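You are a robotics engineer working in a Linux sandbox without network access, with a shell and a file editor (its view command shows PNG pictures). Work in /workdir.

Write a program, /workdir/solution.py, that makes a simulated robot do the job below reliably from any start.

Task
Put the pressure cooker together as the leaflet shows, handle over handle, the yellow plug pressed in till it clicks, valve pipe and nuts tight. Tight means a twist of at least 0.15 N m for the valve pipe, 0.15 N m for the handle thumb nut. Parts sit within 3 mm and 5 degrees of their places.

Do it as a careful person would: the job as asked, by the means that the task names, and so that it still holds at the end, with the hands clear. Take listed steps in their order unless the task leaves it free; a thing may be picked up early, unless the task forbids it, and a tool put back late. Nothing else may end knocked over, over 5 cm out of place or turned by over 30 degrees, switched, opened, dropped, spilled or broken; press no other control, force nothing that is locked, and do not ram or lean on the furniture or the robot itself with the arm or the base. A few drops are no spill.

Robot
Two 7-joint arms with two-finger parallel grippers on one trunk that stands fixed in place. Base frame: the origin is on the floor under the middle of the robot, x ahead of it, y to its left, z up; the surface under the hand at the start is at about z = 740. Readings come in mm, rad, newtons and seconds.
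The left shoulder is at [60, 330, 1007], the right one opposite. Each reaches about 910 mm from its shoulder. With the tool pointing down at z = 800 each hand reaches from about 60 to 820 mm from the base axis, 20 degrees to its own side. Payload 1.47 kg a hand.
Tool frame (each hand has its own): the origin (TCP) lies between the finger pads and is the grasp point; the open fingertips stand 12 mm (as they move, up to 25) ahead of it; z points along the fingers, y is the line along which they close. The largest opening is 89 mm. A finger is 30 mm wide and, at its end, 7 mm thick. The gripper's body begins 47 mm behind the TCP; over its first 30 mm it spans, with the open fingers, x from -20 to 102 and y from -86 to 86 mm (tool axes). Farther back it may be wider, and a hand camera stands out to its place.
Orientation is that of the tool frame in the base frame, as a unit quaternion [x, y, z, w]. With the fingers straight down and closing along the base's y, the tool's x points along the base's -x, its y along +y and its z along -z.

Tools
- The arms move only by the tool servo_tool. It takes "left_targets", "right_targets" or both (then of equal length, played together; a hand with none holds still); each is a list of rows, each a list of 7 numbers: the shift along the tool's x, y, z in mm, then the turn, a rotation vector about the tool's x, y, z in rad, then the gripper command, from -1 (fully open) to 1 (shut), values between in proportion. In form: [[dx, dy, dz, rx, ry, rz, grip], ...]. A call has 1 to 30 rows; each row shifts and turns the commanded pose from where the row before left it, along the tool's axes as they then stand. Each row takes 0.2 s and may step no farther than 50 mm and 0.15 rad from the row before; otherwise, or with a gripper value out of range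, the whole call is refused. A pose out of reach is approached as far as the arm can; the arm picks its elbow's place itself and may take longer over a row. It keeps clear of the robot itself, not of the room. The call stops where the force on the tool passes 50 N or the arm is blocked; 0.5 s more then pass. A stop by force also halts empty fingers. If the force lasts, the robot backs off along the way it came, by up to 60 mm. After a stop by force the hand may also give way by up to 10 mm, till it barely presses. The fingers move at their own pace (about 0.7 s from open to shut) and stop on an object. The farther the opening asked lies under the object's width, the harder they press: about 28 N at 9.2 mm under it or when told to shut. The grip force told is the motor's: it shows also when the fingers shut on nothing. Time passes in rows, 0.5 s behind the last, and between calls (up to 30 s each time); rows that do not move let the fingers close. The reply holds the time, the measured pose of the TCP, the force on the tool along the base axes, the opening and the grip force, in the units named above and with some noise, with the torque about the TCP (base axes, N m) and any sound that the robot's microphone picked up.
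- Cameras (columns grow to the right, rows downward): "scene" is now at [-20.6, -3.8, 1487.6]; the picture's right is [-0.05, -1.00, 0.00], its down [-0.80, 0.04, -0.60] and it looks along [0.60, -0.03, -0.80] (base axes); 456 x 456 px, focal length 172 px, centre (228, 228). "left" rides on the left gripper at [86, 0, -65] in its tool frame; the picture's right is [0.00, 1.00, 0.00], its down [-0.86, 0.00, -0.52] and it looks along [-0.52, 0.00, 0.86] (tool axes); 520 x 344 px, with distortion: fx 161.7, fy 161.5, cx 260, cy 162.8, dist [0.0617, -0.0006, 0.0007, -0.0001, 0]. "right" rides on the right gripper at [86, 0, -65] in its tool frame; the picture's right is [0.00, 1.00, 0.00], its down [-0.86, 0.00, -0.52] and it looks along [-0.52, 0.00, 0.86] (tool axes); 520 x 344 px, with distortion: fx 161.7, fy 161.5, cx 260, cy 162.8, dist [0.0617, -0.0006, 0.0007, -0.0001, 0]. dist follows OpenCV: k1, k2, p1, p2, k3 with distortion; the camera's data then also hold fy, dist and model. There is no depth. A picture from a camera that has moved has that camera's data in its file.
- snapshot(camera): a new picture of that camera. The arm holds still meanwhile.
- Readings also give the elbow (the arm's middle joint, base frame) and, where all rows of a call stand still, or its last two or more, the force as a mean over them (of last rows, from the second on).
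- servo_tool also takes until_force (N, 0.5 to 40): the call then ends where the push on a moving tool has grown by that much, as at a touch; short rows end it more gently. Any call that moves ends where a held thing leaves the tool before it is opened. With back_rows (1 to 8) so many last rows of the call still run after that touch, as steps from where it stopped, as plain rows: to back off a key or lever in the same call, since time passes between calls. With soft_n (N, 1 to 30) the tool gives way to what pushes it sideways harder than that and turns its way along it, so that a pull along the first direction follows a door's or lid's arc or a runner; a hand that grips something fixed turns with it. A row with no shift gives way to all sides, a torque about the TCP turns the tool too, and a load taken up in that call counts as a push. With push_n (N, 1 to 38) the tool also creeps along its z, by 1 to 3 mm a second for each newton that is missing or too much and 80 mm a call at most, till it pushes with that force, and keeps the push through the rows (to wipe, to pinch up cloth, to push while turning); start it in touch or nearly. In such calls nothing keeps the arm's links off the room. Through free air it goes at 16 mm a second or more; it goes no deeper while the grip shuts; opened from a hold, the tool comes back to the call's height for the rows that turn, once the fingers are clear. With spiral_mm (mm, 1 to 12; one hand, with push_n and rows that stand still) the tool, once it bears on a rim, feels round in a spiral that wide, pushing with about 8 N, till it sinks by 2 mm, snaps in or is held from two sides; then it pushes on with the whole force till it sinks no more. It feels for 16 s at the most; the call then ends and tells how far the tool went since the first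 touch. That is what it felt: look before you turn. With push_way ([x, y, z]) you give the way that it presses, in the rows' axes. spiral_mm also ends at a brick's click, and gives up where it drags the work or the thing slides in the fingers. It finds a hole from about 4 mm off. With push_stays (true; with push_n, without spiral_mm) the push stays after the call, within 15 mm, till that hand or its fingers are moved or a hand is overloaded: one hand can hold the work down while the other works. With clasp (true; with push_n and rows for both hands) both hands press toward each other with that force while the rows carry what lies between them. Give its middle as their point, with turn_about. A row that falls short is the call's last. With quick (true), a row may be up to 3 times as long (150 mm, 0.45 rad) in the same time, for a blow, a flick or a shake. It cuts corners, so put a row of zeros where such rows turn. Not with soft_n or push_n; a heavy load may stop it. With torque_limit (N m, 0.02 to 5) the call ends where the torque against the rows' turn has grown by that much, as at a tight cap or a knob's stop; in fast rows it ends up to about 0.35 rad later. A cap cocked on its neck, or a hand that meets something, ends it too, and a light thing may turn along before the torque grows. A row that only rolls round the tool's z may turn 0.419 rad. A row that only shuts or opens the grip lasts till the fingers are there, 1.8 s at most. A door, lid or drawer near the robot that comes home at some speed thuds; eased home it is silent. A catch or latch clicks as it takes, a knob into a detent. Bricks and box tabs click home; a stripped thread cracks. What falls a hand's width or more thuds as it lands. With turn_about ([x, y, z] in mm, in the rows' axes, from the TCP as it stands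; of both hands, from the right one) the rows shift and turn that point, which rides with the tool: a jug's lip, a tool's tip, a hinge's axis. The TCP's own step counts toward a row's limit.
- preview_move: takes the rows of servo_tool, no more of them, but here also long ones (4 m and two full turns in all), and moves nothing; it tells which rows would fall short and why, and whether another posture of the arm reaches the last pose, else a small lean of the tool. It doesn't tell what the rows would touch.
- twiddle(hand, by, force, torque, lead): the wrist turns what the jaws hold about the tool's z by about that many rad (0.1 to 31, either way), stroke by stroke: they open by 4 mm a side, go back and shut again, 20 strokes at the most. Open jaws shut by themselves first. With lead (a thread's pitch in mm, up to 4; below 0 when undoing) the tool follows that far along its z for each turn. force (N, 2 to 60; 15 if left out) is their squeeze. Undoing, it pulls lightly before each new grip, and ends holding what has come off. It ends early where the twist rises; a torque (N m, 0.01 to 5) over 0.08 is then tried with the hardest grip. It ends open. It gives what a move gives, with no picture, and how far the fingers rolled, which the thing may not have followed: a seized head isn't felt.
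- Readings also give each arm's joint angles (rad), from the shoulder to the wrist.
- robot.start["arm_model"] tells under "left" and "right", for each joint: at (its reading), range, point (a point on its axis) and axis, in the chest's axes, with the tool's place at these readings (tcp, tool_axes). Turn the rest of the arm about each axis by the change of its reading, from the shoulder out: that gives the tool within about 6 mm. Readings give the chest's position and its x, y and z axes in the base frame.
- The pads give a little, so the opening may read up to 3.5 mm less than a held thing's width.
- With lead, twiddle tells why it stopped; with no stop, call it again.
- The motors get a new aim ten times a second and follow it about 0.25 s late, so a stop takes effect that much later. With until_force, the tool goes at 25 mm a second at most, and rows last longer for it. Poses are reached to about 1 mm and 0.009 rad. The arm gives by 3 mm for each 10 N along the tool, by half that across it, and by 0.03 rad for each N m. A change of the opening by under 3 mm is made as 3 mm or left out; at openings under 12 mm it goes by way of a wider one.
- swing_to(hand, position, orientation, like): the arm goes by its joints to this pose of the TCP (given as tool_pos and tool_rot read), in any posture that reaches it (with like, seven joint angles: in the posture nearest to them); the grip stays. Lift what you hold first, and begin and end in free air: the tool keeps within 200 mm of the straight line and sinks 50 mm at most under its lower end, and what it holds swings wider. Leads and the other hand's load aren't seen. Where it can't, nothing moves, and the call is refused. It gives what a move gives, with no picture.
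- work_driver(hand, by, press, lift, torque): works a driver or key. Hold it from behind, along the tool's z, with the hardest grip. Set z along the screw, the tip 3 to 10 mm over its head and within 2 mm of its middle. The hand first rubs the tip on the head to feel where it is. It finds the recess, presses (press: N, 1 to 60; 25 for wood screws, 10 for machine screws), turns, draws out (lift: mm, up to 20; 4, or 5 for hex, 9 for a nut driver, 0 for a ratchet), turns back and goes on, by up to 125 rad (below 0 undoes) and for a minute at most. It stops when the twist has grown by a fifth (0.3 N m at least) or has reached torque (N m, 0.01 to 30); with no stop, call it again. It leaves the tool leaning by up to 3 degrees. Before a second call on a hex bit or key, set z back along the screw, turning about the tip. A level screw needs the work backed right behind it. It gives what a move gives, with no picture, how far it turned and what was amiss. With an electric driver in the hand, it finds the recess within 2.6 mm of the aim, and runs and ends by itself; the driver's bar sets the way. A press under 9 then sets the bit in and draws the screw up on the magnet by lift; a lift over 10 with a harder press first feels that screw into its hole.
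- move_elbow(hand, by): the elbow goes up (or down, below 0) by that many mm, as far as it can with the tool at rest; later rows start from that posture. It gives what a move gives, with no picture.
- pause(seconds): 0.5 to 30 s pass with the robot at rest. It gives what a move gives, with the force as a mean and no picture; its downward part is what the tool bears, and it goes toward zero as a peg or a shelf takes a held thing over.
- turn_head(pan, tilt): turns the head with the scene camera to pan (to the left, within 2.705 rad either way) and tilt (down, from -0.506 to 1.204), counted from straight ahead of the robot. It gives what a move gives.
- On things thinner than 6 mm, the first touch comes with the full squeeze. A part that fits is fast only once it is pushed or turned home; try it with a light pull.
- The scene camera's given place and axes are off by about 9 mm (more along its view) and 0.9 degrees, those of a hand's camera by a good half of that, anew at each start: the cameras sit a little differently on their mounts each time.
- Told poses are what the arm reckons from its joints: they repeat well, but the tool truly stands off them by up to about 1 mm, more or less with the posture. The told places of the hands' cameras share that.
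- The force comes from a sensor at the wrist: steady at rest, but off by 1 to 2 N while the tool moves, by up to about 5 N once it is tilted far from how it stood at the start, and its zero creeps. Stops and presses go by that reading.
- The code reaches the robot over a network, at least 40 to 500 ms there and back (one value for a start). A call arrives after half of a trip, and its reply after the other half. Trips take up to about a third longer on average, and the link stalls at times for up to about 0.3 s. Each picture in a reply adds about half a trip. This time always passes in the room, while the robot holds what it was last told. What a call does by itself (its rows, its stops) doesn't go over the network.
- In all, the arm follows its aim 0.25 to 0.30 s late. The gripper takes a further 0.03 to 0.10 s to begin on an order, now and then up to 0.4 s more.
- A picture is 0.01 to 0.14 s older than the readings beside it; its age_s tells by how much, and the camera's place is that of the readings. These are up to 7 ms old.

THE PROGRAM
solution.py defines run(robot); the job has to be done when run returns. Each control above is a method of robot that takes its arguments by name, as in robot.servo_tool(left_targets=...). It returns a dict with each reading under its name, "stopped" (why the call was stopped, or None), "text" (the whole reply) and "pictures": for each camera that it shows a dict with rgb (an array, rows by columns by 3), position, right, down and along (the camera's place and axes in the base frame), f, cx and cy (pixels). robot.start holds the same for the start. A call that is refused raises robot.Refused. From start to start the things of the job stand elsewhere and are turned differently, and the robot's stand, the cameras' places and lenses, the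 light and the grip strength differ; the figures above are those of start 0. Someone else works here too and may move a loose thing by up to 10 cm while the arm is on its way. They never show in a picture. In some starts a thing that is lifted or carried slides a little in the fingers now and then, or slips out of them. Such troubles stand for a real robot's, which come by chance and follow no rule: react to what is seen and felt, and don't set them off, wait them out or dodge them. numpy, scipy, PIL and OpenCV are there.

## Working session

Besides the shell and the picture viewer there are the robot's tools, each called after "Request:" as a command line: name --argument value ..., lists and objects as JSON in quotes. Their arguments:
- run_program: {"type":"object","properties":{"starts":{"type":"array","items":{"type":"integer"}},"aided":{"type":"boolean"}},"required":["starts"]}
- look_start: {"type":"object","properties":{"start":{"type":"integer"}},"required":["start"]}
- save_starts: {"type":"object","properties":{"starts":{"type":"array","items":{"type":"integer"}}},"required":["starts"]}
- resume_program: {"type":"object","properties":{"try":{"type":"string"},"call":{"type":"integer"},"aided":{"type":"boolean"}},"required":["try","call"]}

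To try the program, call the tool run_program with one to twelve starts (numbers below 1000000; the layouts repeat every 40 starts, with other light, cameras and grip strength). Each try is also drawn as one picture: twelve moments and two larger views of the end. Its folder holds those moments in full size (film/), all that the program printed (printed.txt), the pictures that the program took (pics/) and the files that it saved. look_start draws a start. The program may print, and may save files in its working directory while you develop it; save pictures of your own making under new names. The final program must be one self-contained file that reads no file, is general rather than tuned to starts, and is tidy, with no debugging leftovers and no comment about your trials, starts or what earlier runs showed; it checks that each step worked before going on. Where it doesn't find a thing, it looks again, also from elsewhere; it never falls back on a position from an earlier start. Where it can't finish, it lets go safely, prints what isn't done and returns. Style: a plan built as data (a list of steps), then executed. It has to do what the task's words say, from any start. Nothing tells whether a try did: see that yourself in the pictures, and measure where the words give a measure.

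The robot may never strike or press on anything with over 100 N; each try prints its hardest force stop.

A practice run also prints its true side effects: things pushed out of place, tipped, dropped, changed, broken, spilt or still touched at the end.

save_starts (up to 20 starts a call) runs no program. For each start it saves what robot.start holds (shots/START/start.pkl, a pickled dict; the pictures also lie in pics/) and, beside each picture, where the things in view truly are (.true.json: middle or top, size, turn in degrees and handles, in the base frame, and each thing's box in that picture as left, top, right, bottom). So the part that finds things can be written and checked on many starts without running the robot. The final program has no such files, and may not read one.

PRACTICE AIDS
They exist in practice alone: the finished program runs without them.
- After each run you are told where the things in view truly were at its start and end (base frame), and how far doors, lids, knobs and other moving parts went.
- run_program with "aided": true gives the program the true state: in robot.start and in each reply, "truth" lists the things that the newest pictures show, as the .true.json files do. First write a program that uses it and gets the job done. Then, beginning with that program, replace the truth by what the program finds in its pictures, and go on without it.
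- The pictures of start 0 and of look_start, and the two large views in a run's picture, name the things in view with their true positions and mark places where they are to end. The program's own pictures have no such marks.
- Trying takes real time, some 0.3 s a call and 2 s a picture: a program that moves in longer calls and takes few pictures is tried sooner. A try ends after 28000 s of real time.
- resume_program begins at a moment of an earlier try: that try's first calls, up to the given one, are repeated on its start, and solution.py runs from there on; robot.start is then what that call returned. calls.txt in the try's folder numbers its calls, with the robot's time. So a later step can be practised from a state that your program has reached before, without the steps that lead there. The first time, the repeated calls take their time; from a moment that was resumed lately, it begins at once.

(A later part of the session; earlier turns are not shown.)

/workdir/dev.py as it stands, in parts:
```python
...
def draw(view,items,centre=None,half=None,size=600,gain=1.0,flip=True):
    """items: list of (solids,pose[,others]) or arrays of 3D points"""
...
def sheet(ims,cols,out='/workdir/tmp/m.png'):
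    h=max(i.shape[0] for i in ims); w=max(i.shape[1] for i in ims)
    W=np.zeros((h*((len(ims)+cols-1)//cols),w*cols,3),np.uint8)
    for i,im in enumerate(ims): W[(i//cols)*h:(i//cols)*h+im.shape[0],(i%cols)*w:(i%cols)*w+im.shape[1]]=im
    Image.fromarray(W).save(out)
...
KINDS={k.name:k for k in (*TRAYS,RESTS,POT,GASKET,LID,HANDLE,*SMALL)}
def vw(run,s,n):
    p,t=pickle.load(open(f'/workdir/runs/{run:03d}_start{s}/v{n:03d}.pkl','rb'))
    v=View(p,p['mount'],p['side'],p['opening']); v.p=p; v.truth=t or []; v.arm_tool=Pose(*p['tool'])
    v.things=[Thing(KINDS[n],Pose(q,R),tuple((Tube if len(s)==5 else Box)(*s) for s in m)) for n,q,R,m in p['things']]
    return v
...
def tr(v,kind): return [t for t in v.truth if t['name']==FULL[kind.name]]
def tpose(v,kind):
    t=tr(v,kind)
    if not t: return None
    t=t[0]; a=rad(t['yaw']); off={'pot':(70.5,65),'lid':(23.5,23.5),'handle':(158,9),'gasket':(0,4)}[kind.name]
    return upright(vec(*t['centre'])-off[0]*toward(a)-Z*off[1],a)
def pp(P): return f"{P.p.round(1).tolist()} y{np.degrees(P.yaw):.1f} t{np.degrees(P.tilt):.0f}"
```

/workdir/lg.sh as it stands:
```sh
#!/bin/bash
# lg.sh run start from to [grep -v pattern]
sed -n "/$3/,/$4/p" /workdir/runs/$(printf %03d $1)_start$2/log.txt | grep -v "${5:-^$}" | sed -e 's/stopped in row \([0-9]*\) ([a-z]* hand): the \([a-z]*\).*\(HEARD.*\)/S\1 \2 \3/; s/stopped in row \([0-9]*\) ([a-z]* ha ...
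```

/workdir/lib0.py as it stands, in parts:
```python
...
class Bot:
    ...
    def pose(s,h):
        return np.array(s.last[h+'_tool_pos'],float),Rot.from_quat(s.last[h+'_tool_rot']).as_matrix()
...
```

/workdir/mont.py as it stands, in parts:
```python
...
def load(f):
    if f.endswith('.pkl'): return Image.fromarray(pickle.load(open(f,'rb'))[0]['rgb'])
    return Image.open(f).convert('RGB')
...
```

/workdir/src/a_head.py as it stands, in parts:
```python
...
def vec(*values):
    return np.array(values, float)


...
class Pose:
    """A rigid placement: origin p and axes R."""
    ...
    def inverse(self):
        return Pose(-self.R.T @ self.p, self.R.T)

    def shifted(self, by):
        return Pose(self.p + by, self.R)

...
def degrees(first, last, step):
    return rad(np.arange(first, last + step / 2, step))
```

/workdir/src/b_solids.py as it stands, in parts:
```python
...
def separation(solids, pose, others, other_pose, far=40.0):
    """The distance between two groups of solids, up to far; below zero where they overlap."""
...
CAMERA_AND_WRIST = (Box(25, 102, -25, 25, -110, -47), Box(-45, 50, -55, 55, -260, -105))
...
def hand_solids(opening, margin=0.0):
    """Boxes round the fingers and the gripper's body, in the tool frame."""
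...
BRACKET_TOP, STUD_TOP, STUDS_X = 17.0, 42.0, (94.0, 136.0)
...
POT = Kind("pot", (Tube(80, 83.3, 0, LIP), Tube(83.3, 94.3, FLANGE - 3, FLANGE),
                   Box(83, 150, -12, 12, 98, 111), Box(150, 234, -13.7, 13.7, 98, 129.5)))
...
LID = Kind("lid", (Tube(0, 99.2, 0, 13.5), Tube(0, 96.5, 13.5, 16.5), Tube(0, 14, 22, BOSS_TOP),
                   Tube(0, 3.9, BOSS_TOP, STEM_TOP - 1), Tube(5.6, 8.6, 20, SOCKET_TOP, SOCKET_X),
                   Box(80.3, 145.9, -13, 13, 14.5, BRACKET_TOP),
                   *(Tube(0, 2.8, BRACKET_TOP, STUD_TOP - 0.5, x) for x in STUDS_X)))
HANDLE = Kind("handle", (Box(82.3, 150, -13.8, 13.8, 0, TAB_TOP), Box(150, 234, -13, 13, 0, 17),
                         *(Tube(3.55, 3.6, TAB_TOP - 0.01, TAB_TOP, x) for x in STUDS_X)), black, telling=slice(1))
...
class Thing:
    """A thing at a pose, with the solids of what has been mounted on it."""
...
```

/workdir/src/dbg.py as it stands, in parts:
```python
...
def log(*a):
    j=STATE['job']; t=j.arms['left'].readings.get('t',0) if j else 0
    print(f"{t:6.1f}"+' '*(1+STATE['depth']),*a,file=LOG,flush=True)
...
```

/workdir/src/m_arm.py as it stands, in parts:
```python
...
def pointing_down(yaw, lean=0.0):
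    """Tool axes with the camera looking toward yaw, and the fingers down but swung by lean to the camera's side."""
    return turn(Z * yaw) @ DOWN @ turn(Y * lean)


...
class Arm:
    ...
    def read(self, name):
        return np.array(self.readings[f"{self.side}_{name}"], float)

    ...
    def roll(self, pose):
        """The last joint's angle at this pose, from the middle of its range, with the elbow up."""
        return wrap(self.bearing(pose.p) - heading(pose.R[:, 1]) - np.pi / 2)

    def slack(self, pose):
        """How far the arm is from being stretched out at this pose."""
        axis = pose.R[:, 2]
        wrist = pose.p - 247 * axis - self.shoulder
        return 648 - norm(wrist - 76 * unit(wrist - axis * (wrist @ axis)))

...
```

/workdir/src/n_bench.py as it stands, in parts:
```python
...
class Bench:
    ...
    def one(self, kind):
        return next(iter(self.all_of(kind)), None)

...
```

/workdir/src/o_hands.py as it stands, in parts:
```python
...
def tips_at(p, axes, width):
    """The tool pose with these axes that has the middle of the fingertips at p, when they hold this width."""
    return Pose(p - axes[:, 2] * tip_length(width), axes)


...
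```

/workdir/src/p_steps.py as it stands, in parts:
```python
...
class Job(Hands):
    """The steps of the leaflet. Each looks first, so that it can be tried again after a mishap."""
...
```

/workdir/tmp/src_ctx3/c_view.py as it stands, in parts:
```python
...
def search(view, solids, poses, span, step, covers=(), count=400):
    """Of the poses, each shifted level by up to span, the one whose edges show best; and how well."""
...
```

Request:
run_program --starts '[3,5,7,13,22,30]' --aided true

```text
start 3: the program ran to its end; ended at 880 s after 537 calls; force stops 0; side effects: none; picture: runs/032_start3/film.png
truly, at the start (base frame, mm): small pressure cooker pot middle [678.0, -44.0, 805.0], turned -160.0 degrees; lid gasket middle [665.0, -335.0, 756.0], turned -90.0 degrees; small pressure cooker lid middle [658.0, 340.0, 767.0], turned 166.0 degrees; valve washer middle [690.0, -300.0, 753.0], turned -90.0 degrees; valve weight middle [625.0, -335.0, 757.0], turned -90.0 degrees; lid handle middle [511.0, 377.0, 753.0], turned -104.0 degrees; safety plug middle [515.0, -335.0, 754.0], turned -90.0 degrees; valve pipe middle [685.0, -370.0, 759.0], turned -90.0 degrees; handle thumb nut middle [484.0, -273.0, 752.0], turned -23.0 degrees; handle thumb nut middle [525.0, -405.0, 752.0], turned -32.0 degrees; beige tray middle [615.0, -335.0, 746.0], turned -90.0 degrees
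truly, at the end (base frame, mm): small pressure cooker pot middle [504.0, 38.0, 805.0], turned 99.0 degrees; small pressure cooker lid middle [509.0, -10.0, 876.0], turned 100.0 degrees; valve washer middle [513.0, -33.0, 890.0], turned -111.0 degrees; valve weight middle [514.0, -33.0, 919.0], turned -117.0 degrees; lid handle middle [487.0, 124.0, 879.0], turned 98.0 degrees; valve pipe middle [513.0, -33.0, 907.0], turned 12.0 degrees; handle thumb nut middle [497.0, 60.0, 890.0], turned 22.0 degrees; handle thumb nut middle [525.0, -405.0, 752.0], turned -32.0 degrees; beige tray middle [615.0, -335.0, 746.0], turned -90.0 degrees; brown tray middle [632.0, 347.0, 746.0], turned -104.0 degrees; yellow t-shirt middle [711.0, -601.0, 762.0], its own corners (two of the hem, then the upper outer ends) [[661.0, -624.0, 743.0], [716.0, -595.0, 742.0], [744.0, -662.0, 741.0], [668.0, -486.0, 741.0]], the middle of its top edge [757.0, -565.0, 742.0], 22% lying open
tighten the inner thumb nut: the cooker is no longer where it was seen
tighten the inner thumb nut: the cooker is no longer where it was seen
tighten the inner thumb nut: the cooker is no longer where it was seen
tighten the inner thumb nut: the cooker is no longer where it was seen
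Not done: tighten the inner thumb nut; screw the outer thumb nut on; tighten the outer thumb nut; square handle over handle

start 5: the program ran to its end; ended at 1635 s after 1013 calls; force stops 0; side effects: none; picture: runs/032_start5/film.png
truly, at the start (base frame, mm): small pressure cooker pot middle [617.0, 77.0, 805.0], turned -90.0 degrees; lid gasket middle [660.0, -244.0, 756.0], turned -93.0 degrees; small pressure cooker lid middle [640.0, 394.0, 767.0], turned -175.0 degrees; valve washer middle [687.0, -210.0, 753.0], turned -93.0 degrees; valve weight middle [498.0, -299.0, 757.0], turned 99.0 degrees; lid handle middle [489.0, 380.0, 753.0], turned -85.0 degrees; safety plug middle [490.0, -331.0, 752.0], turned -159.0 degrees; valve pipe middle [678.0, -280.0, 759.0], turned -93.0 degrees; handle thumb nut middle [511.0, -137.0, 752.0], turned 35.0 degrees; handle thumb nut middle [527.0, -245.0, 752.0], turned 14.0 degrees; beige tray middle [610.0, -241.0, 746.0], turned -93.0 degrees; brown tray middle [613.0, 392.0, 746.0], turned -85.0 degrees
truly, at the end (base frame, mm): small pressure cooker pot middle [501.0, 93.0, 805.0], turned 110.0 degrees; small pressure cooker lid middle [516.0, 47.0, 876.0], turned 109.0 degrees; valve weight middle [523.0, 26.0, 919.0], turned 88.0 degrees; lid handle middle [470.0, 175.0, 879.0], turned 110.0 degrees; brown tray middle [613.0, 392.0, 746.0], turned -85.0 degrees; beige tray middle [610.0, -241.0, 746.0], turned -93.0 degrees; yellow t-shirt middle [712.0, -501.0, 762.0], its own corners (two of the hem, then the upper outer ends) [[661.0, -524.0, 743.0], [716.0, -495.0, 742.0], [744.0, -562.0, 741.0], [668.0, -386.0, 741.0]], the middle of its top edge [757.0, -465.0,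 742.0], 22% lying open
put the lid handle on: the handle did not go on its seat
put the lid handle on: the handle did not go on its seat
screw the inner thumb nut on: the nut is not on its thread
The pressure cooker is put together.

start 7: the program ran to its end; ended at 142 s after 66 calls; force stops 0; side effects: none; picture: runs/032_start7/film.png
truly, at the start (base frame, mm): small pressure cooker pot middle [674.0, -9.0, 805.0], turned -15.0 degrees; lid gasket middle [715.0, -335.0, 756.0], turned -90.0 degrees; small pressure cooker lid middle [694.0, 282.0, 767.0], turned 179.0 degrees; valve washer middle [740.0, -300.0, 753.0], turned -90.0 degrees; valve weight middle [675.0, -335.0, 757.0], turned -90.0 degrees; lid handle middle [542.0, 284.0, 753.0], turned -91.0 degrees; safety plug middle [561.0, -358.0, 752.0], turned -177.0 degrees; valve pipe middle [825.0, -194.0, 751.0], turned -154.0 degrees; handle thumb nut middle [534.0, -183.0, 748.0], turned 26.0 degrees; handle thumb nut middle [560.0, -395.0, 752.0], turned -90.0 degrees; brown tray middle [667.0, 283.0, 746.0], turned -91.0 degrees
truly, at the end (base frame, mm): small pressure cooker pot middle [674.0, -9.0, 805.0], turned -15.0 degrees; lid gasket middle [715.0, -335.0, 756.0], turned -90.0 degrees; small pressure cooker lid middle [694.0, 282.0, 767.0], turned 179.0 degrees; valve weight middle [675.0, -335.0, 757.0], turned -90.0 degrees; lid handle middle [542.0, 284.0, 753.0], turned -91.0 degrees; safety plug middle [561.0, -358.0, 752.0], turned -177.0 degrees; handle thumb nut middle [534.0, -183.0, 748.0], turned 26.0 degrees; handle thumb nut middle [560.0, -395.0, 752.0], turned -90.0 degrees; beige tray middle [665.0, -335.0, 746.0], turned -90.0 degrees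; brown tray middle [667.0, 283.0, 746.0], turned -91.0 degrees
stand the pot within reach: the fingers missed the pot
stand the pot within reach: the pot is no longer where it was seen
stand the pot within reach: the pot is no longer where it was seen
stand the pot within reach: the pot is no longer where it was seen
Not done: stand the pot within reach; lay the gasket on the pot; gauge the left camera; set the lid on; turn the lid's bracket over the pot's handle; set the plug in its socket; press the plug home; put the washer on; screw the valve pipe on; tighten the valve pipe; turn the lid back over the pot's handle; put the weight on; put the lid handle on; screw the inner thumb nut on; tighten the inner thumb nut; screw the outer thumb nut on; tighten the outer thumb nut; square handle over handle

start 13: the program ran to its end; ended at 528 s after 344 calls; force stops 0; side effects: none; picture: runs/032_start13/film.png
truly, at the start (base frame, mm): small pressure cooker pot middle [637.0, 28.0, 805.0], turned -160.0 degrees; lid gasket middle [665.0, -285.0, 756.0], turned -90.0 degrees; small pressure cooker lid middle [655.0, 331.0, 767.0], turned -177.0 degrees; valve washer middle [690.0, -250.0, 753.0], turned -90.0 degrees; valve weight middle [498.0, -371.0, 757.0], turned -60.0 degrees; lid handle middle [504.0, 323.0, 753.0], turned -87.0 degrees; safety plug middle [522.0, -239.0, 752.0], turned -63.0 degrees; valve pipe middle [685.0, -320.0, 759.0], turned -90.0 degrees; handle thumb nut middle [469.0, -219.0, 752.0], turned -111.0 degrees; handle thumb nut middle [544.0, -327.0, 752.0], turned 18.0 degrees; beige tray middle [615.0, -285.0, 746.0], turned -90.0 degrees
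truly, at the end (base frame, mm): small pressure cooker pot middle [506.0, 42.0, 805.0], turned 120.0 degrees; small pressure cooker lid middle [528.0, 2.0, 877.0], turned 118.0 degrees; valve weight middle [540.0, -18.0, 919.0], turned 30.0 degrees; lid handle middle [504.0, 323.0, 753.0], turned -87.0 degrees; handle thumb nut middle [469.0, -219.0, 752.0], turned -111.0 degrees; handle thumb nut middle [544.0, -327.0, 752.0], turned 18.0 degrees; brown tray middle [628.0, 330.0, 746.0], turned -87.0 degrees; beige tray middle [615.0, -285.0, 746.0], turned -90.0 degrees; yellow t-shirt middle [712.0, -551.0, 762.0], its own corners (two of the hem, then the upper outer ends) [[661.0, -574.0, 743.0], [716.0, -545.0, 742.0], [744.0, -612.0, 741.0], [668.0, -436.0, 741.0]], the middle of its top edge [757.0, -515.0, 742.0], 22% lying open
screw the valve pipe on: the fingers missed the valve pipe
put the lid handle on: there is no room to take the handle
put the lid handle on: there is no room to take the handle
put the lid handle on: there is no room to take the handle
put the lid handle on: there is no room to take the handle
Not done: put the lid handle on; screw the inner thumb nut on; tighten the inner thumb nut; screw the outer thumb nut on; tighten the outer thumb nut; square handle over handle

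start 22: the program ran to its end; ended at 108 s after 54 calls; force stops 0; side effects: none; picture: runs/032_start22/film.png
truly, at the start (base frame, mm): small pressure cooker pot middle [648.0, -4.0, 805.0], turned -22.0 degrees; lid gasket middle [665.0, -285.0, 756.0], turned -90.0 degrees; small pressure cooker lid middle [647.0, 323.0, 767.0], turned 176.0 degrees; valve washer middle [690.0, -250.0, 753.0], turned -90.0 degrees; valve weight middle [625.0, -285.0, 757.0], turned -90.0 degrees; lid handle middle [496.0, 333.0, 753.0], turned -94.0 degrees; safety plug middle [513.0, -308.0, 752.0], turned 152.0 degrees; valve pipe middle [685.0, -320.0, 759.0], turned -90.0 degrees; handle thumb nut middle [464.0, -253.0, 752.0], turned -143.0 degrees; handle thumb nut middle [537.0, -242.0, 752.0], turned -82.0 degrees; beige tray middle [615.0, -285.0, 746.0], turned -90.0 degrees
truly, at the end (base frame, mm): small pressure cooker pot middle [648.0, -4.0, 805.0], turned -22.0 degrees; lid gasket middle [665.0, -285.0, 756.0], turned -90.0 degrees; small pressure cooker lid middle [647.0, 323.0, 767.0], turned 176.0 degrees; lid handle middle [496.0, 333.0, 753.0], turned -94.0 degrees; safety plug middle [513.0, -308.0, 752.0], turned 152.0 degrees; handle thumb nut middle [464.0, -253.0, 752.0], turned -143.0 degrees; handle thumb nut middle [537.0, -242.0, 752.0], turned -82.0 degrees; brown tray middle [620.0, 325.0, 746.0], turned -94.0 degrees; beige tray middle [615.0, -285.0, 746.0], turned -90.0 degrees; yellow t-shirt middle [712.0, -551.0, 762.0], its own corners (two of the hem, then the upper outer ends) [[661.0, -574.0, 743.0], [716.0, -545.0, 742.0], [744.0, -612.0, 741.0], [668.0, -436.0, 741.0]], the middle of its top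 edge [757.0, -515.0, 742.0], 22% lying open
stand the pot within reach: the pot is no longer where it was seen
stand the pot within reach: the pot is no longer where it was seen
stand the pot within reach: the pot is no longer where it was seen
stand the pot within reach: the pot is no longer where it was seen
Not done: stand the pot within reach; lay the gasket on the pot; gauge the left camera; set the lid on; turn the lid's bracket over the pot's handle; set the plug in its socket; press the plug home; put the washer on; screw the valve pipe on; tighten the valve pipe; turn the lid back over the pot's handle; put the weight on; put the lid handle on; screw the inner thumb nut on; tighten the inner thumb nut; screw the outer thumb nut on; tighten the outer thumb nut; square handle over handle

start 30: the program ran to its end; ended at 760 s after 499 calls; force stops 0; side effects: none; picture: runs/032_start30/film.png
truly, at the start (base frame, mm): small pressure cooker pot middle [635.0, 83.0, 805.0], turned -94.0 degrees; lid gasket middle [665.0, -235.0, 756.0], turned -90.0 degrees; small pressure cooker lid middle [632.0, 429.0, 767.0], turned -4.0 degrees; valve washer middle [690.0, -200.0, 753.0], turned -90.0 degrees; valve weight middle [625.0, -235.0, 757.0], turned -90.0 degrees; lid handle middle [469.0, 421.0, 753.0], turned -91.0 degrees; safety plug middle [523.0, -208.0, 752.0], turned -84.0 degrees; valve pipe middle [685.0, -270.0, 759.0], turned -90.0 degrees; handle thumb nut middle [473.0, -51.0, 748.0], turned 139.0 degrees; handle thumb nut middle [516.0, -244.0, 752.0], turned 101.0 degrees; beige tray middle [615.0, -235.0, 746.0], turned -90.0 degrees; brown tray middle [594.0, 420.0, 746.0], turned -91.0 degrees
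truly, at the end (base frame, mm): small pressure cooker pot middle [500.0, 150.0, 805.0], turned 105.0 degrees; small pressure cooker lid middle [510.0, 103.0, 876.0], turned 105.0 degrees; valve weight middle [516.0, 81.0, 919.0], turned -107.0 degrees; lid handle middle [475.0, 234.0, 879.0], turned 103.0 degrees; handle thumb nut middle [473.0, -51.0, 748.0], turned 139.0 degrees; handle thumb nut middle [491.0, 171.0, 890.0], turned -174.0 degrees; brown tray middle [594.0, 420.0, 746.0], turned -91.0 degrees; yellow t-shirt middle [712.0, -501.0, 762.0], its own corners (two of the hem, then the upper outer ends) [[661.0, -524.0, 743.0], [716.0, -495.0, 742.0], [744.0, -562.0, 741.0], [668.0, -386.0, 741.0]], the middle of its top edge [757.0, -465.0, 742.0], 22% lying open; beige tray middle [615.0, -235.0, 746.0], turned -90.0 degrees
put the lid handle on: the handle is no longer where it was seen
tighten the inner thumb nut: the cooker is no longer where it was seen
tighten the inner thumb nut: the cooker is no longer where it was seen
tighten the inner thumb nut: the cooker is no longer where it was seen
tighten the inner thumb nut: the cooker is no longer where it was seen
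Not done: tighten the inner thumb nut; screw the outer thumb nut on; tighten the outer thumb nut; square handle over handle
```

```bash
cd /workdir && W=150 ./lg.sh 32 7 "===== stand" "> recover" | head -24; echo; W=150 ./lg.sh 32 22 "===== stand" "> recover" | head -14; python3 -c "
from dev import *
ims=[]
for s,n in ((7,9),(7,10),(22,9),(22,10)):
    v=vw(32,s,n); P=[t for t in v.things if t.kind is POT][0]; print(pp(tpose(v,POT)),pp(P.pose)); ims.append(draw(v,[(POT.solids,P.pose)],centre=(260,172),half=200,size=380))
sheet(ims,4)"
```

```text
 39.4 ===== stand the pot within reach
 39.4 > find pot
 43.4 look #9 right [576.2,1.1,997.2] y0.0 t180 w 88.9 | 
 43.4 spot_turn 84 score 0.17
 43.4 fit [606.3,10.6,740.0] y83.9 t0 share 0.55
 43.4 < find pot [606.3,10.6,740.0] y83.9 t0
 43.4 > drag pot [606.3,10.6,740.0] y83.9 t0 (([185.0,0.0,128.0] y180.0 t180,60,27.50),([185.0,0.0,128.0] y-0.0 t180,60,27.50),([75.3,43.5,127.0] y-60
 43.4 > take left pot [606.3,10.6,740.0] y83.9 t0 ([626.0,194.5,868.0] y-96.1 t180,60,27.50)
 45.9 . left  [ 399.5 449.3 1020. ] F [0. 0. 0.] Tz 0.01 w 60.0 
 49.9 . right  [ 401. -449.3 1020.9] F [-0.1 -0.1 0.2] Tz -0.01 w 88.9 
 53.5 . left  [626.4 194.2 908.2] F [-0.1 -0.1 -0.2] Tz 0.01 w 60.0 
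 54.6 look #10 left [625.5,194.4,900.9] y-96.2 t180 w 60.0 | 
 54.6 spot_turn 80 score 0.12
 54.6 fit [610.9,11.1,740.0] y79.9 t0 share 0.50
 57.7 . left {uf: 5} [625.9 194.4 871.6] F [-0.1 0. -0.1] Tz 0.01 w 60.0 
 60.1 . left {uf: 4} [626.3 194.3 868.5] F [ 0. 0. -0.1] Tz 0.01 w 60.0 
 61.8 . left  [626.2 194.3 868.4] F [ 0. 0. -0.1] Tz 0.01 w 0.0 
 61.8 ! take Trouble(the fingers missed the pot)
 61.8 ! drag Trouble(the fingers missed the pot)
 61.8 !!!!! stand the pot within reach Trouble(the fingers missed the pot)
 61.8 > recover
 64.5 ===== stand the pot within reach
 64.5 > find pot
 71.7 . right  [542.8 48.1 995.9] F [ 0.2 -0.5 0.5] Tz -0.01 w 88.9 

 33.1 ===== stand the pot within reach
 33.1 > find pot
 35.5 look #9 right [557.5,7.5,997.6] y0.0 t180 w 88.8 | 
 35.5 spot_turn -22 score 0.18
 35.5 fit [582.6,23.2,740.0] y-21.9 t0 share 0.72
 35.5 < find pot [582.6,23.2,740.0] y-21.9 t0
 35.5 > drag pot [582.6,23.2,740.0] y-21.9 t0 (([185.0,0.0,128.0] y180.0 t180,60,27.50),([185.0,0.0,128.0] y-0.0 t180,60,27.50),([75.3,43.5,127.0] y-6
 35.5 > take left pot [582.6,23.2,740.0] y-21.9 t0 ([513.0,75.4,867.0] y-126.9 t180,50,14.30)
 37.3 . left  [ 399.4 450. 1019.6] F [ 0.3 -0.3 0. ] Tz 0.0 w 50.1 
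 40.5 . right  [ 399.4 -449.6 1019.9] F [-0.4 -0.5 0. ] Tz 0.0 w 88.8 
 44.5 . left  [513.2 75.6 907.5] F [-0.1 -0.3 -0.1] Tz 0.0 w 50.1 
 45.3 look #10 left [512.7,75.9,898.7] y-126.8 t180 w 50.1 | 
 45.3 spot_turn -2 score 0.22
 45.3 fit [581.7,21.0,740.0] y-1.9 t0 share 0.48
[605.9, 9.2, 740.0] y-15.0 t0 [605.0, 14.0, 740.0] y-16.0 t0
[605.9, 9.2, 740.0] y-15.0 t0 [606.3, 10.6, 740.0] y83.9 t0
[582.6, 22.4, 740.0] y-22.0 t0 [586.0, 23.0, 740.0] y-22.0 t0
[582.6, 22.4, 740.0] y-22.0 t0 [582.6, 23.2, 740.0] y-21.9 t0
```

View /workdir/tmp/m.png

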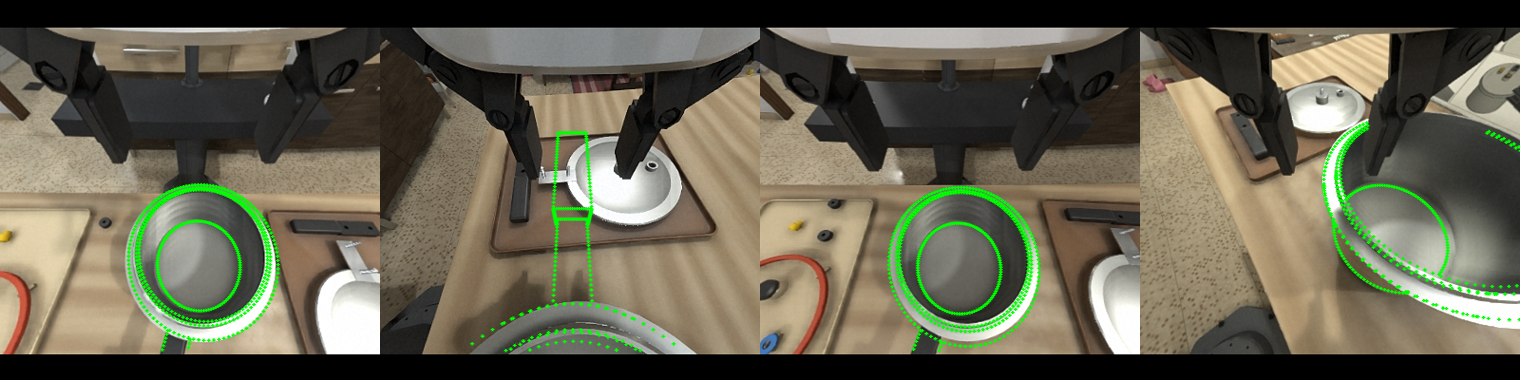

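```bash
cd /workdir && W=150 ./lg.sh 32 3 "===== screw the inner" "> recover" "coverage\|small\|w 30\.\|w 29\." | cut -c1-140 | tail -52 | awk 'NR<14 || NR>28'; echo; W=150 ./lg.sh 32 13 "===== put the lid handle" "> recover" | head
```

```text
 658.5 . right {tl: 0.08,push_n: 3} [492.2 58.3 921.1] F [-1.7 -0.2 2.8] Tz 0.02 w 21.6 
 670.0 . right  [491.1 59. 921.1] F [-0.3 0.3 -0.6] Tz -0.02 w 22.0 
 676.1 . right {tl: 0.08,push_n: 3} [492.1 58.8 920.4] F [-2.3 -2.1 2.9] Tz 0.02 w 22.0 
 687.5 . right  [492.7 59.6 920. ] F [ 0. 0.5 -0.4] Tz 0.0 w 21.6 
 693.1 . right {tl: 0.08,push_n: 3} [492.3 59.8 919.3] F [-0.5 2.1 2.6] Tz 0.01 w 21.6 
 704.5 . right  [492. 59.1 917.7] F [ 0.6 0.6 -0.5] Tz 0.01 w 21.1 
 709.4 . right {tl: 0.08,push_n: 3} [491.9 59.4 916.9] F [-0.8 -0.8 2.7] Tz 0.02 w 21.1 
 720.9 . right  [492.8 59.3 916.7] F [-0.9 -0.1 -0.4] Tz 0.0 w 22.0 
 726.9 . right {tl: 0.08,push_n: 3} [492.5 61.2 916.1] F [0.3 3.5 1.6] Tz 0.01 w 21.6 
 735.7 . right  [492.5 59.6 915. ] F [ 0.4 1.3 -0.5] Tz 0.0 w 22.0 
 741.7 . right {tl: 0.08,push_n: 3} [492.1 60.5 914.5] F [-0.8 2.3 2.2] Tz 0.02 w 22.0 
 751.3 . right  [492.2 59.4 914.7] F [ 0.3 1.2 -0.4] Tz 0.0 w 21.6 
 757.3 . right {tl: 0.08,push_n: 3} [492.3 60.4 914.1] F [-0.8 2.1 2.4] Tz 0.02 w 21.6 
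 833.5 < take_hold True
 835.1 . right {push_n: 6} [491.8 59.6 915.1] F [-2.9 -2.3 7.1] Tz -0.02 w 21.6 
 836.4 . right {push_n: 6} [492. 61.1 914.8] F [0.5 2.2 3.7] Tz 0.18 w 22.0 
 840.1 . right  [491.9 60.7 914.6] F [-0.4 0.6 -0.6] Tz 0.0 w 32.8 
 841.3 > take_hold seat nut -0.30
 841.3 > sight right seat nut
 844.3 look #63 right [424.8,58.9,964.5] y-0.1 t180 w 32.8 | handle[466,121,879]y114t0 nut[493,61,890]y40t0
 844.3 spot_turn 115 score 0.15
 844.3 fit [534.0,-23.6,853.3] y114.9 t0 share 0.54
 844.3 < sight [494.4,61.7,882.3] y114.9 t0
 856.5 . right  [493.9 61.6 915. ] F [-2.2 1. -0.1] Tz -0.02 w 21.6 
 856.5 < take_hold True
 858.2 . right {push_n: 6} [494. 61.7 915. ] F [-3.6 -1.4 6.8] Tz -0.07 w 21.6 
 859.4 . right {push_n: 6} [497.6 60.5 914.8] F [ 1.4 -0.9 3.9] Tz 0.07 w 21.6 
 862.0 . right  [497.5 60. 914.7] F [-0.4 0.5 -0.5] Tz 0.0 w 32.3 
 863.3 > take_hold seat nut -0.30
 863.3 > sight right seat nut
 866.3 look #64 right [425.3,61.3,963.8] y-0.2 t180 w 32.3 | nut[497,60,890]y22t0
 866.3 spot_turn 113 score 0.04
 866.3 fit [523.8,-20.0,853.3] y112.7 t0 share 0.24
 866.3 ! sight Trouble(the cooker is no longer where it was seen)
 866.3 ! take_hold Trouble(the cooker is no longer where it was seen)
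 866.3 !!!!! tighten the inner thumb nut Trouble(the cooker is no longer where it was seen)
 866.3 > recover

 507.2 ===== put the lid handle on
 507.2 > bears seat handle
 507.2 < bears False
 507.2 > find handle
 514.0 . left  [435.1 322.5 876.6] F [ 0.1 0.6 -0.2] Tz 0.0 w 50.4 
 514.0 look #57 left [435.1,322.5,876.6] y-0.1 t180 w 50.4 | 
 514.0 fit [496.0,481.2,744.0] y-87.0 t0 share 0.93
 514.0 < find handle [496.0,481.2,744.0] y-87.0 t0
 514.0 !!!!! put the lid handle on Trouble(there is no room to take the handle)
 514.0 > recover
```

```bash
cd /workdir && cat > tmp/pecks.py <<'EOF'
import sys,re,glob
for f in sorted(glob.glob(f'/workdir/runs/{int(sys.argv[1]):03d}_start*/log.txt')):
    L=open(f).read().split('\n'); out=[]; cur=None
    for l in L:
        m=re.search(r'> insert \[(.*?)\].*seat (.*)',l)
        if m: cur=[m.group(2),[]]; continue
        if cur:
            m=re.search(r'until_force.*?\} \[(.*?)\]',l)
            if m: cur[1].append([float(x) for x in m.group(1).split()])
            m=re.search(r'([<!]) insert ?(.*)',l)
            if m:
                P=cur[1]; d=[round(a-b,1) for a,b in zip(P[-1],P[0])][:2] if P else ''
                out.append(f"{cur[0]}:{len(P)}{'' if len(P)==1 else d}"+('FAIL' if m.group(1)=='!' else f' z{float(m.group(2)):.1f}')); cur=None
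    print(f.split('/')[-2][4:],' | '.join(out))
EOF
python3 tmp/pecks.py 32
```

```text
start13 lid:1 z-0.5 | plug:1 z4.8 | washer:2[-0.1, -0.6] z0.6 | valve pipe:1 z5.3 | weight:1 z1.0
start22 
start3 lid:1 z-0.4 | plug:1 z5.5 | washer:1 z0.0 | valve pipe:1 z5.1 | weight:1 z1.3 | handle:5[-1.6, 1.1] z4.7 | nut:1 z10.3
start30 lid:1 z-0.5 | plug:1 z0.7 | washer:2[-0.4, -0.9] z0.8 | valve pipe:1 z4.8 | weight:3[-0.5, 0.0] z0.9 | handle:1 z-0.2 | nut:1 z7.3
start5 lid:1 z-0.6 | plug:2[-0.2, -0.3] z1.2 | washer:1 z1.1 | valve pipe:1 z5.0 | weight:1 z0.8 | handle:24[-0.3, -1.5]FAIL | handle:24[0.9, -0.1]FAIL | handle:1 z-0.2 | nut:1 z5.8 | nut:1 z5.8
start7 
```

```bash
cd /workdir && cat >> dev.py <<'EOF'
class FakeRobot:
    def __init__(s,start): s.start=start
def job_at(run,s,index=None,n=None):
    j=Job(FakeRobot(pickle.load(open(f'/workdir/shots/{s%40}/start.pkl','rb')) if os.path.exists(f'/workdir/shots/{s%40}/start.pkl') else pickle.load(open('/workdir/shots/0/start.pkl','rb'))))
    st=pickle.load(open(f'/workdir/runs/{run:03d}_start{s}/state_{index}.pkl','rb')) if n is None else vw(run,s,n).p
    j.things=[Thing(KINDS[n],Pose(q,R),tuple((Tube if len(s)==5 else Box)(*s) for s in m)) for n,q,R,m in st['things']]
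    j.fitted=[KINDS[n] for n in st['fitted']]; return j
EOF
python3 -c "
from dev import *
j=job_at(32,13,n=58); h=j.one(HANDLE); arm=j.arms['left']
move=j.one(LID).pose.shifted(Z*BRACKET_TOP)@h.pose.inverse()
for x in (122,168):
  for yaw in (0,np.pi):
    g=h.pose@tips_at(vec(x,0,2),pointing_down(yaw),27.5)
    for P in (g,(move@g).shifted(Z*20)):
        print(x,round(yaw),round(arm.roll(P),2),round(arm.slack(P)),[(t.kind.name,round(separation(hand_solids(46)+CAMERA_AND_WRIST,P,t.solids,t.pose,12.),1)) for t in j.things if t is not h and separation(hand_solids(46)+CAMERA_AND_WRIST,P,t.solids,t.pose,12.)<12])
print([(t.kind.name,pp(t.pose)) for t in j.things])
for s in (3,5,30):
  for f in sorted(glob.glob(f'runs/032_start{s}/v*.pkl')):
    n=int(f[-7:-4]); v=vw(32,s,n)
    if v.p['load'] and v.p['load'][0]=='handle':
        H=v.arm_tool@Pose(*v.p['load'][1:]); T=tpose(v,HANDLE); L=tpose(v,LID); l=[t for t in v.things if t.kind is LID][0]
        print(s,n,v.p['where'][-1],'believed',(H@(X*158+Z*9)).round(1),round(np.degrees(H.yaw),1),'true',[(t['centre'],t['yaw'],t['tilt']) for t in tr(v,HANDLE)],'lid',pp(l.pose),L and pp(L))
"
```

```text
122 0 -1.56 281 [('tray of the lid', -1.2)]
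122 0 0.56 209 []
122 3 1.59 281 [('tray of the lid', -1.2)]
122 3 -2.58 209 []
168 0 -1.66 279 [('tray of the lid', -0.9)]
168 0 0.62 244 []
168 3 1.48 279 [('tray of the lid', -0.9)]
168 3 -2.53 244 []
[('pot', '[539.9, -18.4, 740.0] y118.5 t0'), ('tray of the gasket', '[610.5, -284.6, 740.0] y1.1 t0'), ('tray of the lid', '[635.7, 333.7, 740.0] y2.5 t0'), ('rests', '[610.5, -284.6, 740.0] y1.1 t0'), ('handle', '[496.0, 481.2, 744.0] y-87.0 t0'), ('lid', '[539.9, -18.4, 853.3] y118.1 t0'), ('nut', '[536.8, -321.5, 754.5] y-45.0 t90'), ('nut', '[476.4, -217.9, 754.5] y180.0 t90')]
3 55 look_over believed [378.4  76.  948. ] -179.9 true [([377.0, 76.0, 948.0], 180.0, 1)] lid [540.8, -21.7, 853.3] y121.0 t0 [541.1, -21.1, 853.5] y121.0 t0
3 56 carry believed [459.8 114.3 922. ] 121.3 true [([460.0, 115.0, 919.0], 121.0, 5)] lid [541.2, -20.7, 853.3] y121.0 t0 [541.1, -21.1, 853.5] y121.0 t0
5 59 look_over believed [423.5 128.  945.5] -179.6 true [([424.0, 128.0, 946.0], -180.0, 0)] lid [540.7, 31.1, 853.3] y121.0 t0 [540.1, 30.9, 853.5] y121.0 t0
5 60 carry believed [464.8 171.4 921.1] 118.7 true [([465.0, 171.0, 922.0], 119.0, 0)] lid [540.5, 32.7, 853.3] y118.7 t0 [540.1, 30.9, 853.5] y121.0 t0
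5 64 look_over believed [424.3 129.2 945.6] -179.8 true [([425.0, 128.0, 945.0], -180.0, 1)] lid [540.7, 31.4, 853.3] y121.1 t0 [541.1, 30.9, 853.5] y121.0 t0
5 65 carry believed [467.9 173.3 920.5] 116.9 true [([468.0, 173.0, 920.0], 117.0, 0)] lid [540.0, 32.9, 853.3] y116.9 t0 [541.1, 30.9, 853.5] y121.0 t0
5 69 look_over believed [375.9 128.9 946.6] 179.9 true [([376.0, 129.0, 946.0], 180.0, 1)] lid [540.5, 31.4, 853.3] y121.1 t0 [541.1, 30.9, 853.5] y121.0 t0
5 70 carry believed [456.9 167.6 920.6] 121.2 true [([457.0, 168.0, 921.0], 121.0, 0)] lid [540.1, 32.8, 853.3] y121.3 t0 [541.1, 30.9, 853.5] y121.0 t0
30 58 look_over believed [375.  188.1 946.1] 179.4 true [([374.0, 187.0, 946.0], 180.0, 0)] lid [539.0, 91.0, 853.3] y122.0 t0 [540.5, 90.1, 853.5] y122.0 t0
30 59 carry believed [455.6 224.5 921.1] 121.6 true [([454.0, 225.0, 921.0], 122.0, 0)] lid [538.7, 90.1, 853.3] y121.6 t0 [540.5, 90.1, 853.5] y122.0 t0
```

```bash
cd /workdir && python3 -c "
from dev import *
ims=[]
for s,n in ((5,59),(5,64),(5,65),(3,64)):
    v=vw(32,s,n); T=[t for t in v.things if t.kind is LID][0]; ims.append(draw(v,[(T.solids,T.pose)][:1 if s==5 and n==59 else 0],centre=T.pose@vec(105,0,25),half=90,size=400))
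sheet(ims,4)"
```

```text
(no output)
```

View /workdir/tmp/m.png

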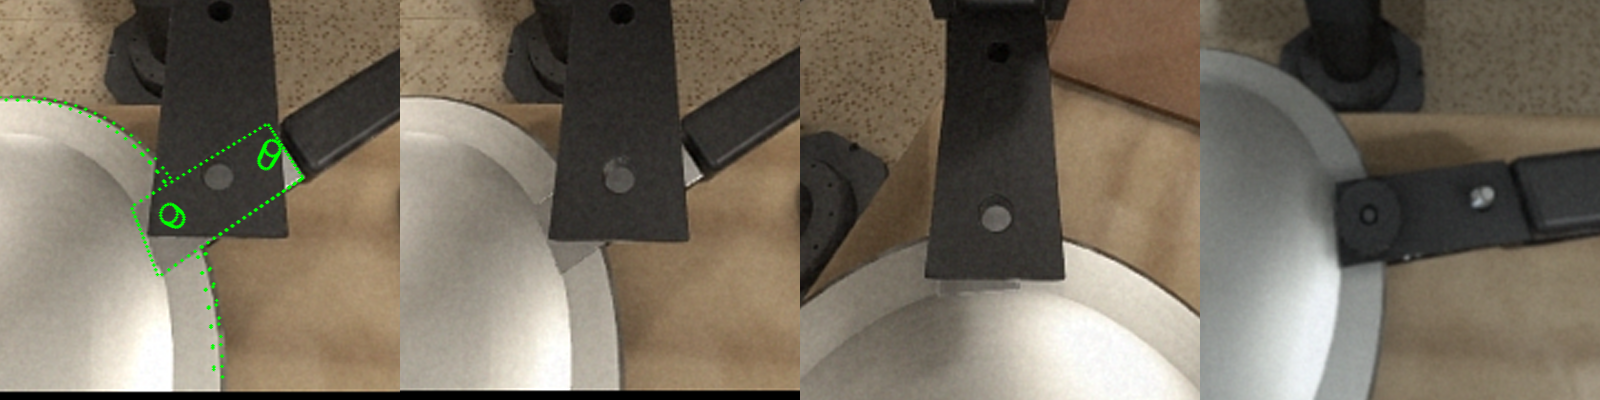

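```bash
cd /workdir && grep -B9 -m1 "take Trouble(the fingers missed the valve" runs/032_start13/log.txt | cut -c1-170; echo; grep -B6 -m1 "not on its thread" runs/032_start5/log.txt | cut -c1-170; echo;  grep -B8 -m1 "take Trouble(the handle is no" runs/032_start30/log.txt | cut -c1-170; echo; W=130 ./lg.sh 32 5 "===== tighten the valve" "===== put the weight" "fit\|spot\|sight\|take_hold" | head -20; grep -A1 "torque_limit" runs/032_start13/log.txt | grep torque_limit | cut -c1-150 | tail -4
```

```text
1242.9  . right {'torque_limit': 0.08, 'push_n': 3} [492.1 111.3 920.7] F [-1.  -2.   3.3] Tz 0.03 w 21.8  
1246.8  . right {} [492.1 112.  921.4] F [ 0.1 -0.4  0.2] Tz 0.02 w 30.0  
1255.2  . right {} [491.9 112.9 922.2] F [-0.3 -1.   0.5] Tz 0.02 w 21.1  
1260.8  . right {'torque_limit': 0.08, 'push_n': 3} [492.3 112.2 921.6] F [ 0.3 -0.3  2.9] Tz 0.03 w 21.1  
1264.7  . right {} [492.4 112.5 922.4] F [-0.1 -0.4  0.1] Tz 0.02 w 30.4  
1274.3  . right {} [492.5 112.7 924.2] F [-0.7 -0.3  2.2] Tz 0.03 w 0.0  
1274.3  !!!!! screw the inner thumb nut on Trouble('the nut is not on its thread')


 520.9 ===== tighten the valve pipe
 523.4 look #48 right [473.6,30.9,969.9] y-0.1 t180 w 30.8 | lid[528,51,877]y125t0 washer[542,32,890]y-90t0 pipe[541,32,907]y54t0
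 536.9 . right  [541.5 31.5 920.8] F [-0.6 -0.2 -0.3] Tz 0.01 w 21.8 
 538.5 . right {push_n: 8} [541.6 31.5 920.8] F [-4.3 -3.3 8.1] Tz 0.0 w 21.8 
 539.8 . right {push_n: 8} [542.3 32.6 919.6] F [-0.5 -0.4 5.3] Tz 0.26 w 21.4 
 542.1 . right  [541.1 31.9 918.4] F [ 0. -0.1 -0.2] Tz -0.01 w 33.5 
 543.4 ===== turn the lid back over the pots handle
 543.4 > find lid right
 545.7 look #49 right [450.7,63.7,987.0] y-0.3 t180 w 33.5 | 
 545.7 < find lid [541.1,31.5,853.3] y124.3 t0
 545.7 > drag lid [541.1,31.5,853.3] y124.3 t0 (([122.0,0.0,34.7] y180.0 t180,46,26),([122.0,0.0,34.7] y-0.0 t180,46,26)) [541.1,3
 545.7 > take right lid [541.1,31.5,853.3] y124.3 t0 ([472.3,132.3,888.0] y124.3 t180,46,26)
 548.6 . right  [451. 63.8 987.2] F [-0.2 -0.1 -0.4] Tz 0.0 w 45.6 
 553.9 look #50 right [472.8,133.5,920.7] y124.3 t180 w 45.6 | lid[528,51,877]y124t0
 557.1 . right {uf: 5} [472.1 131.9 889.6] F [-0.5 -0.3 -0.3] Tz 0.0 w 45.6 
 559.4 . right {uf: 4} [472.8 132.5 889.2] F [-0.2 -0.4 -0.3] Tz -0.01 w 45.6 
 560.9 . right  [472.7 132.6 889.1] F [-0.8 -0.8 0.9] Tz -0.02 w 26.1 
 560.9 < take [-122.2,0.0,35.3] y-0.0 t180
 563.7 . right  [478.4 135.7 889. ] F [-0.2 -0.4 -0.2] Tz 0.0 w 46.4 
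 564.9 > find lid right
 387.1  . right {'torque_limit': 0.08, 'push_n': 8} [541.3 -17.4 921.9] F [-4.1 -2.   7.9] Tz 0.03 w 21.6  
 403.8  . right {'torque_limit': 0.08, 'push_n': 8} [541.7 -16.8 921.4] F [-3.3  0.3  7. ] Tz 0.03 w 21.6  
 416.5  . right {'torque_limit': 0.08, 'push_n': 8} [541.4 -17.2 919.3] F [-4.2 -0.8  8.6] Tz 0.0 w 21.6  
 427.3  . right {'torque_limit': 0.08, 'push_n': 8} [542.2 -17.5 918.6] F [0.1 0.8 0.4] Tz 0.01 w 21.6 stopped in row 14 (right hand): the torque grew
```

```bash
cd /workdir && grep -B11 -m1 "missed the valve" runs/032_start13/log.txt | cut -c1-190; echo;  grep -B9 -m1 "the handle is no" runs/032_start30/log.txt | cut -c1-190; echo; sed -n '/===== screw the inner/,/not on its thread/p' runs/032_start5/log.txt | grep "right {" | awk '{print $1,$4,$5,$6,$7,$8,$9,$10,$11,$12,$13,$14,$15,$16,$17,$18}' | grep -v "w 30\.\|w 29" | tail -22 | cut -c1-110; sed -n '/not on its thread/,$p' runs/032_start5/log.txt | grep "look #" | head -3 | cut -c1-200
```

```text
 277.6   look #39 right [618.0, -321.6, 827.8] y0.0 t180 w 33.8 | pipe[685,-320,759]y-90t0 nut[544,-327,752]y18t0
 277.6   small valve pipe[685.2, -320.8, 758.6]t0
 277.6   fit [685.6, -320.9, 744.0] y0.0 t0 share 0.70
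 277.6  < find valve pipe [685.6, -320.9, 744.0] y0.0 t0
 277.6  > take right valve pipe [685.6, -320.9, 744.0] y0.0 t0 ([685.6, -320.9, 772.9] y-0.0 t180, 37.80, 21.80)
 279.2   . right {} [ 618.2 -322.3  827.7] F [-0.6  0.3  0. ] Tz 0.0 w 38.2  
 281.4   look #40 right [686.5, -320.5, 805.0] y-0.1 t180 w 38.2 | pipe[685,-320,759]y-90t0
 281.4   coverage 0.85
 283.6   . right {'until_force': 5} [ 685.5 -320.4  775.8] F [-0.5  0.1  0.3] Tz -0.01 w 38.2  
 289.1   . right {'until_force': 4} [ 685.4 -321.4  772.7] F [-0.4  0.1  0.3] Tz -0.01 w 38.2  
 290.4   . right {} [ 685.5 -321.   772.8] F [-0.5  0.2  0.1] Tz -0.01 w 0.0  
 290.4  ! take Trouble('the fingers missed the valve pipe')

 450.8  > find handle
 457.5   . left {} [402.8 426.7 876.7] F [-0.1  0.1  0.6] Tz 0.01 w 50.2  
 457.5   look #50 left [402.8, 426.7, 876.7] y0.3 t180 w 50.2 | 
 457.5   fit [471.0, 579.8, 744.0] y-90.7 t0 share 0.89
 457.5  < find handle [471.0, 579.8, 744.0] y-90.7 t0
 457.5  > take left handle [471.0, 579.8, 744.0] y-90.7 t0 ([468.9, 411.8, 770.6] y89.3 t180, 46, 27.50)
 459.0   . left {} [402.9 426.6 876.9] F [-0.1  0.1  0.6] Tz 0.0 w 45.9  
 463.0   look #51 left [469.3, 412.2, 802.3] y89.2 t180 w 45.9 | handle[525,405,753]y-83t0
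 463.0   fit [486.9, 576.4, 744.0] y-94.0 t0 share 0.09
 463.0  ! take Trouble('the handle is no longer where it was seen')

1466.0 {'torque_limit': 0.08, 'push_n': 2} [472.8 152.3 917.5] F [0.2 1.3 2.6] Tz 0.05 w 21.8
1473.4 {} [472.6 151.3 917.3] F [-0.3 -0.6 0. ] Tz 0.03 w 21.4  
1478.3 {'torque_limit': 0.08, 'push_n': 2} [472.6 151.7 916.7] F [0.3 2. 1.8] Tz 0.01 w 21.4
1487.9 {} [472.8 151.7 917. ] F [-0.3 -1. 0.3] Tz 0.0 w 21.4  
1493.7 {'torque_limit': 0.08, 'push_n': 2} [473. 152.1 916.3] F [-0.9 -1. 2.6] Tz 0.04 w 21.1
1507.2 {} [472.1 152.5 918. ] F [ 0.2 0.3 -0.1] Tz 0.01 w 21.8 
1512.9 {'torque_limit': 0.08, 'push_n': 2} [472.8 151.5 917.1] F [ 0.4 -1.5 1.5] Tz 0.04 w
1520.5 {} [472.9 151.9 918.4] F [ 0.6 -0.7 0.5] Tz 0.0 w 21.4  
1526.4 {'torque_limit': 0.08, 'push_n': 2} [472.6 152.4 917.6] F [0. 2.7 2.5] Tz 0.04 w 21.4
1536.0 {} [472.4 152.1 917.8] F [0.2 0.3 0.2] Tz 0.02 w 21.4   
1541.7 {'torque_limit': 0.08, 'push_n': 2} [472.1 152.3 917.2] F [0.4 2.5 1.8] Tz 0.04 w 21.4
1549.1 {} [472.5 151.8 917.2] F [ 0.1 -0.5 -0.1] Tz 0.01 w 21.8  
1554.9 {'torque_limit': 0.08, 'push_n': 2} [472.3 152.2 916.7] F [-0.4 0.6 1.3] Tz -0.07 w 21.8
1575.4 {} [473.2 152.1 916.3] F [-2.5 -1.6 0.5] Tz 0.0 w 21.8   
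1577.1 {'push_n': 3} [473.6 152.3 916.3] F [-1.8 -1.5 3.8] Tz -0.02 w 21.8  
1578.4 {'push_n': 3} [474.3 152.7 916. ] F [1.3 2.1 2.1] Tz 0.09 w 21.4 
1582.6 {} [473.4 151.4 915.3] F [-0.1 -0.5 -0.1] Tz 0.02 w 32.4   
1604.5 {} [472. 151.2 915.4] F [ 0.2 -0.5 0.2] Tz 0.02 w 21.4  
1606.2 {'push_n': 3} [472.1 151.3 915.3] F [-0.5 -1.5 3.3] Tz 0.03 w 21.4  
1607.4 {'push_n': 3} [474.9 151.3 914.9] F [ 3.4 -0.3 2. ] Tz 0.23 w 21.8
1609.7 {} [471.8 151.4 913.8] F [-0.2 -0.5 -0.1] Tz 0.03 w 32.8   
1621.0 {} [ 398.4 -447.9 1021.2] F [ 0. -0.3 -0.1] Tz 0.03 w 32.8 
1282.9    look #78 right [425.4, 110.9, 963.8] y0.0 t180 w 12.1 | handle[459,169,879]y121t0 nut[492,113,892]y27t0
1347.0    look #79 right [425.8, 111.9, 964.9] y0.0 t180 w 30.4 | handle[458,168,879]y122t0 nut[492,112,890]y174t0
1372.4   look #80 right [433.3, -171.7, 821.9] y-0.2 t180 w 32.8 | nut[501,-170,752]y66t0
```

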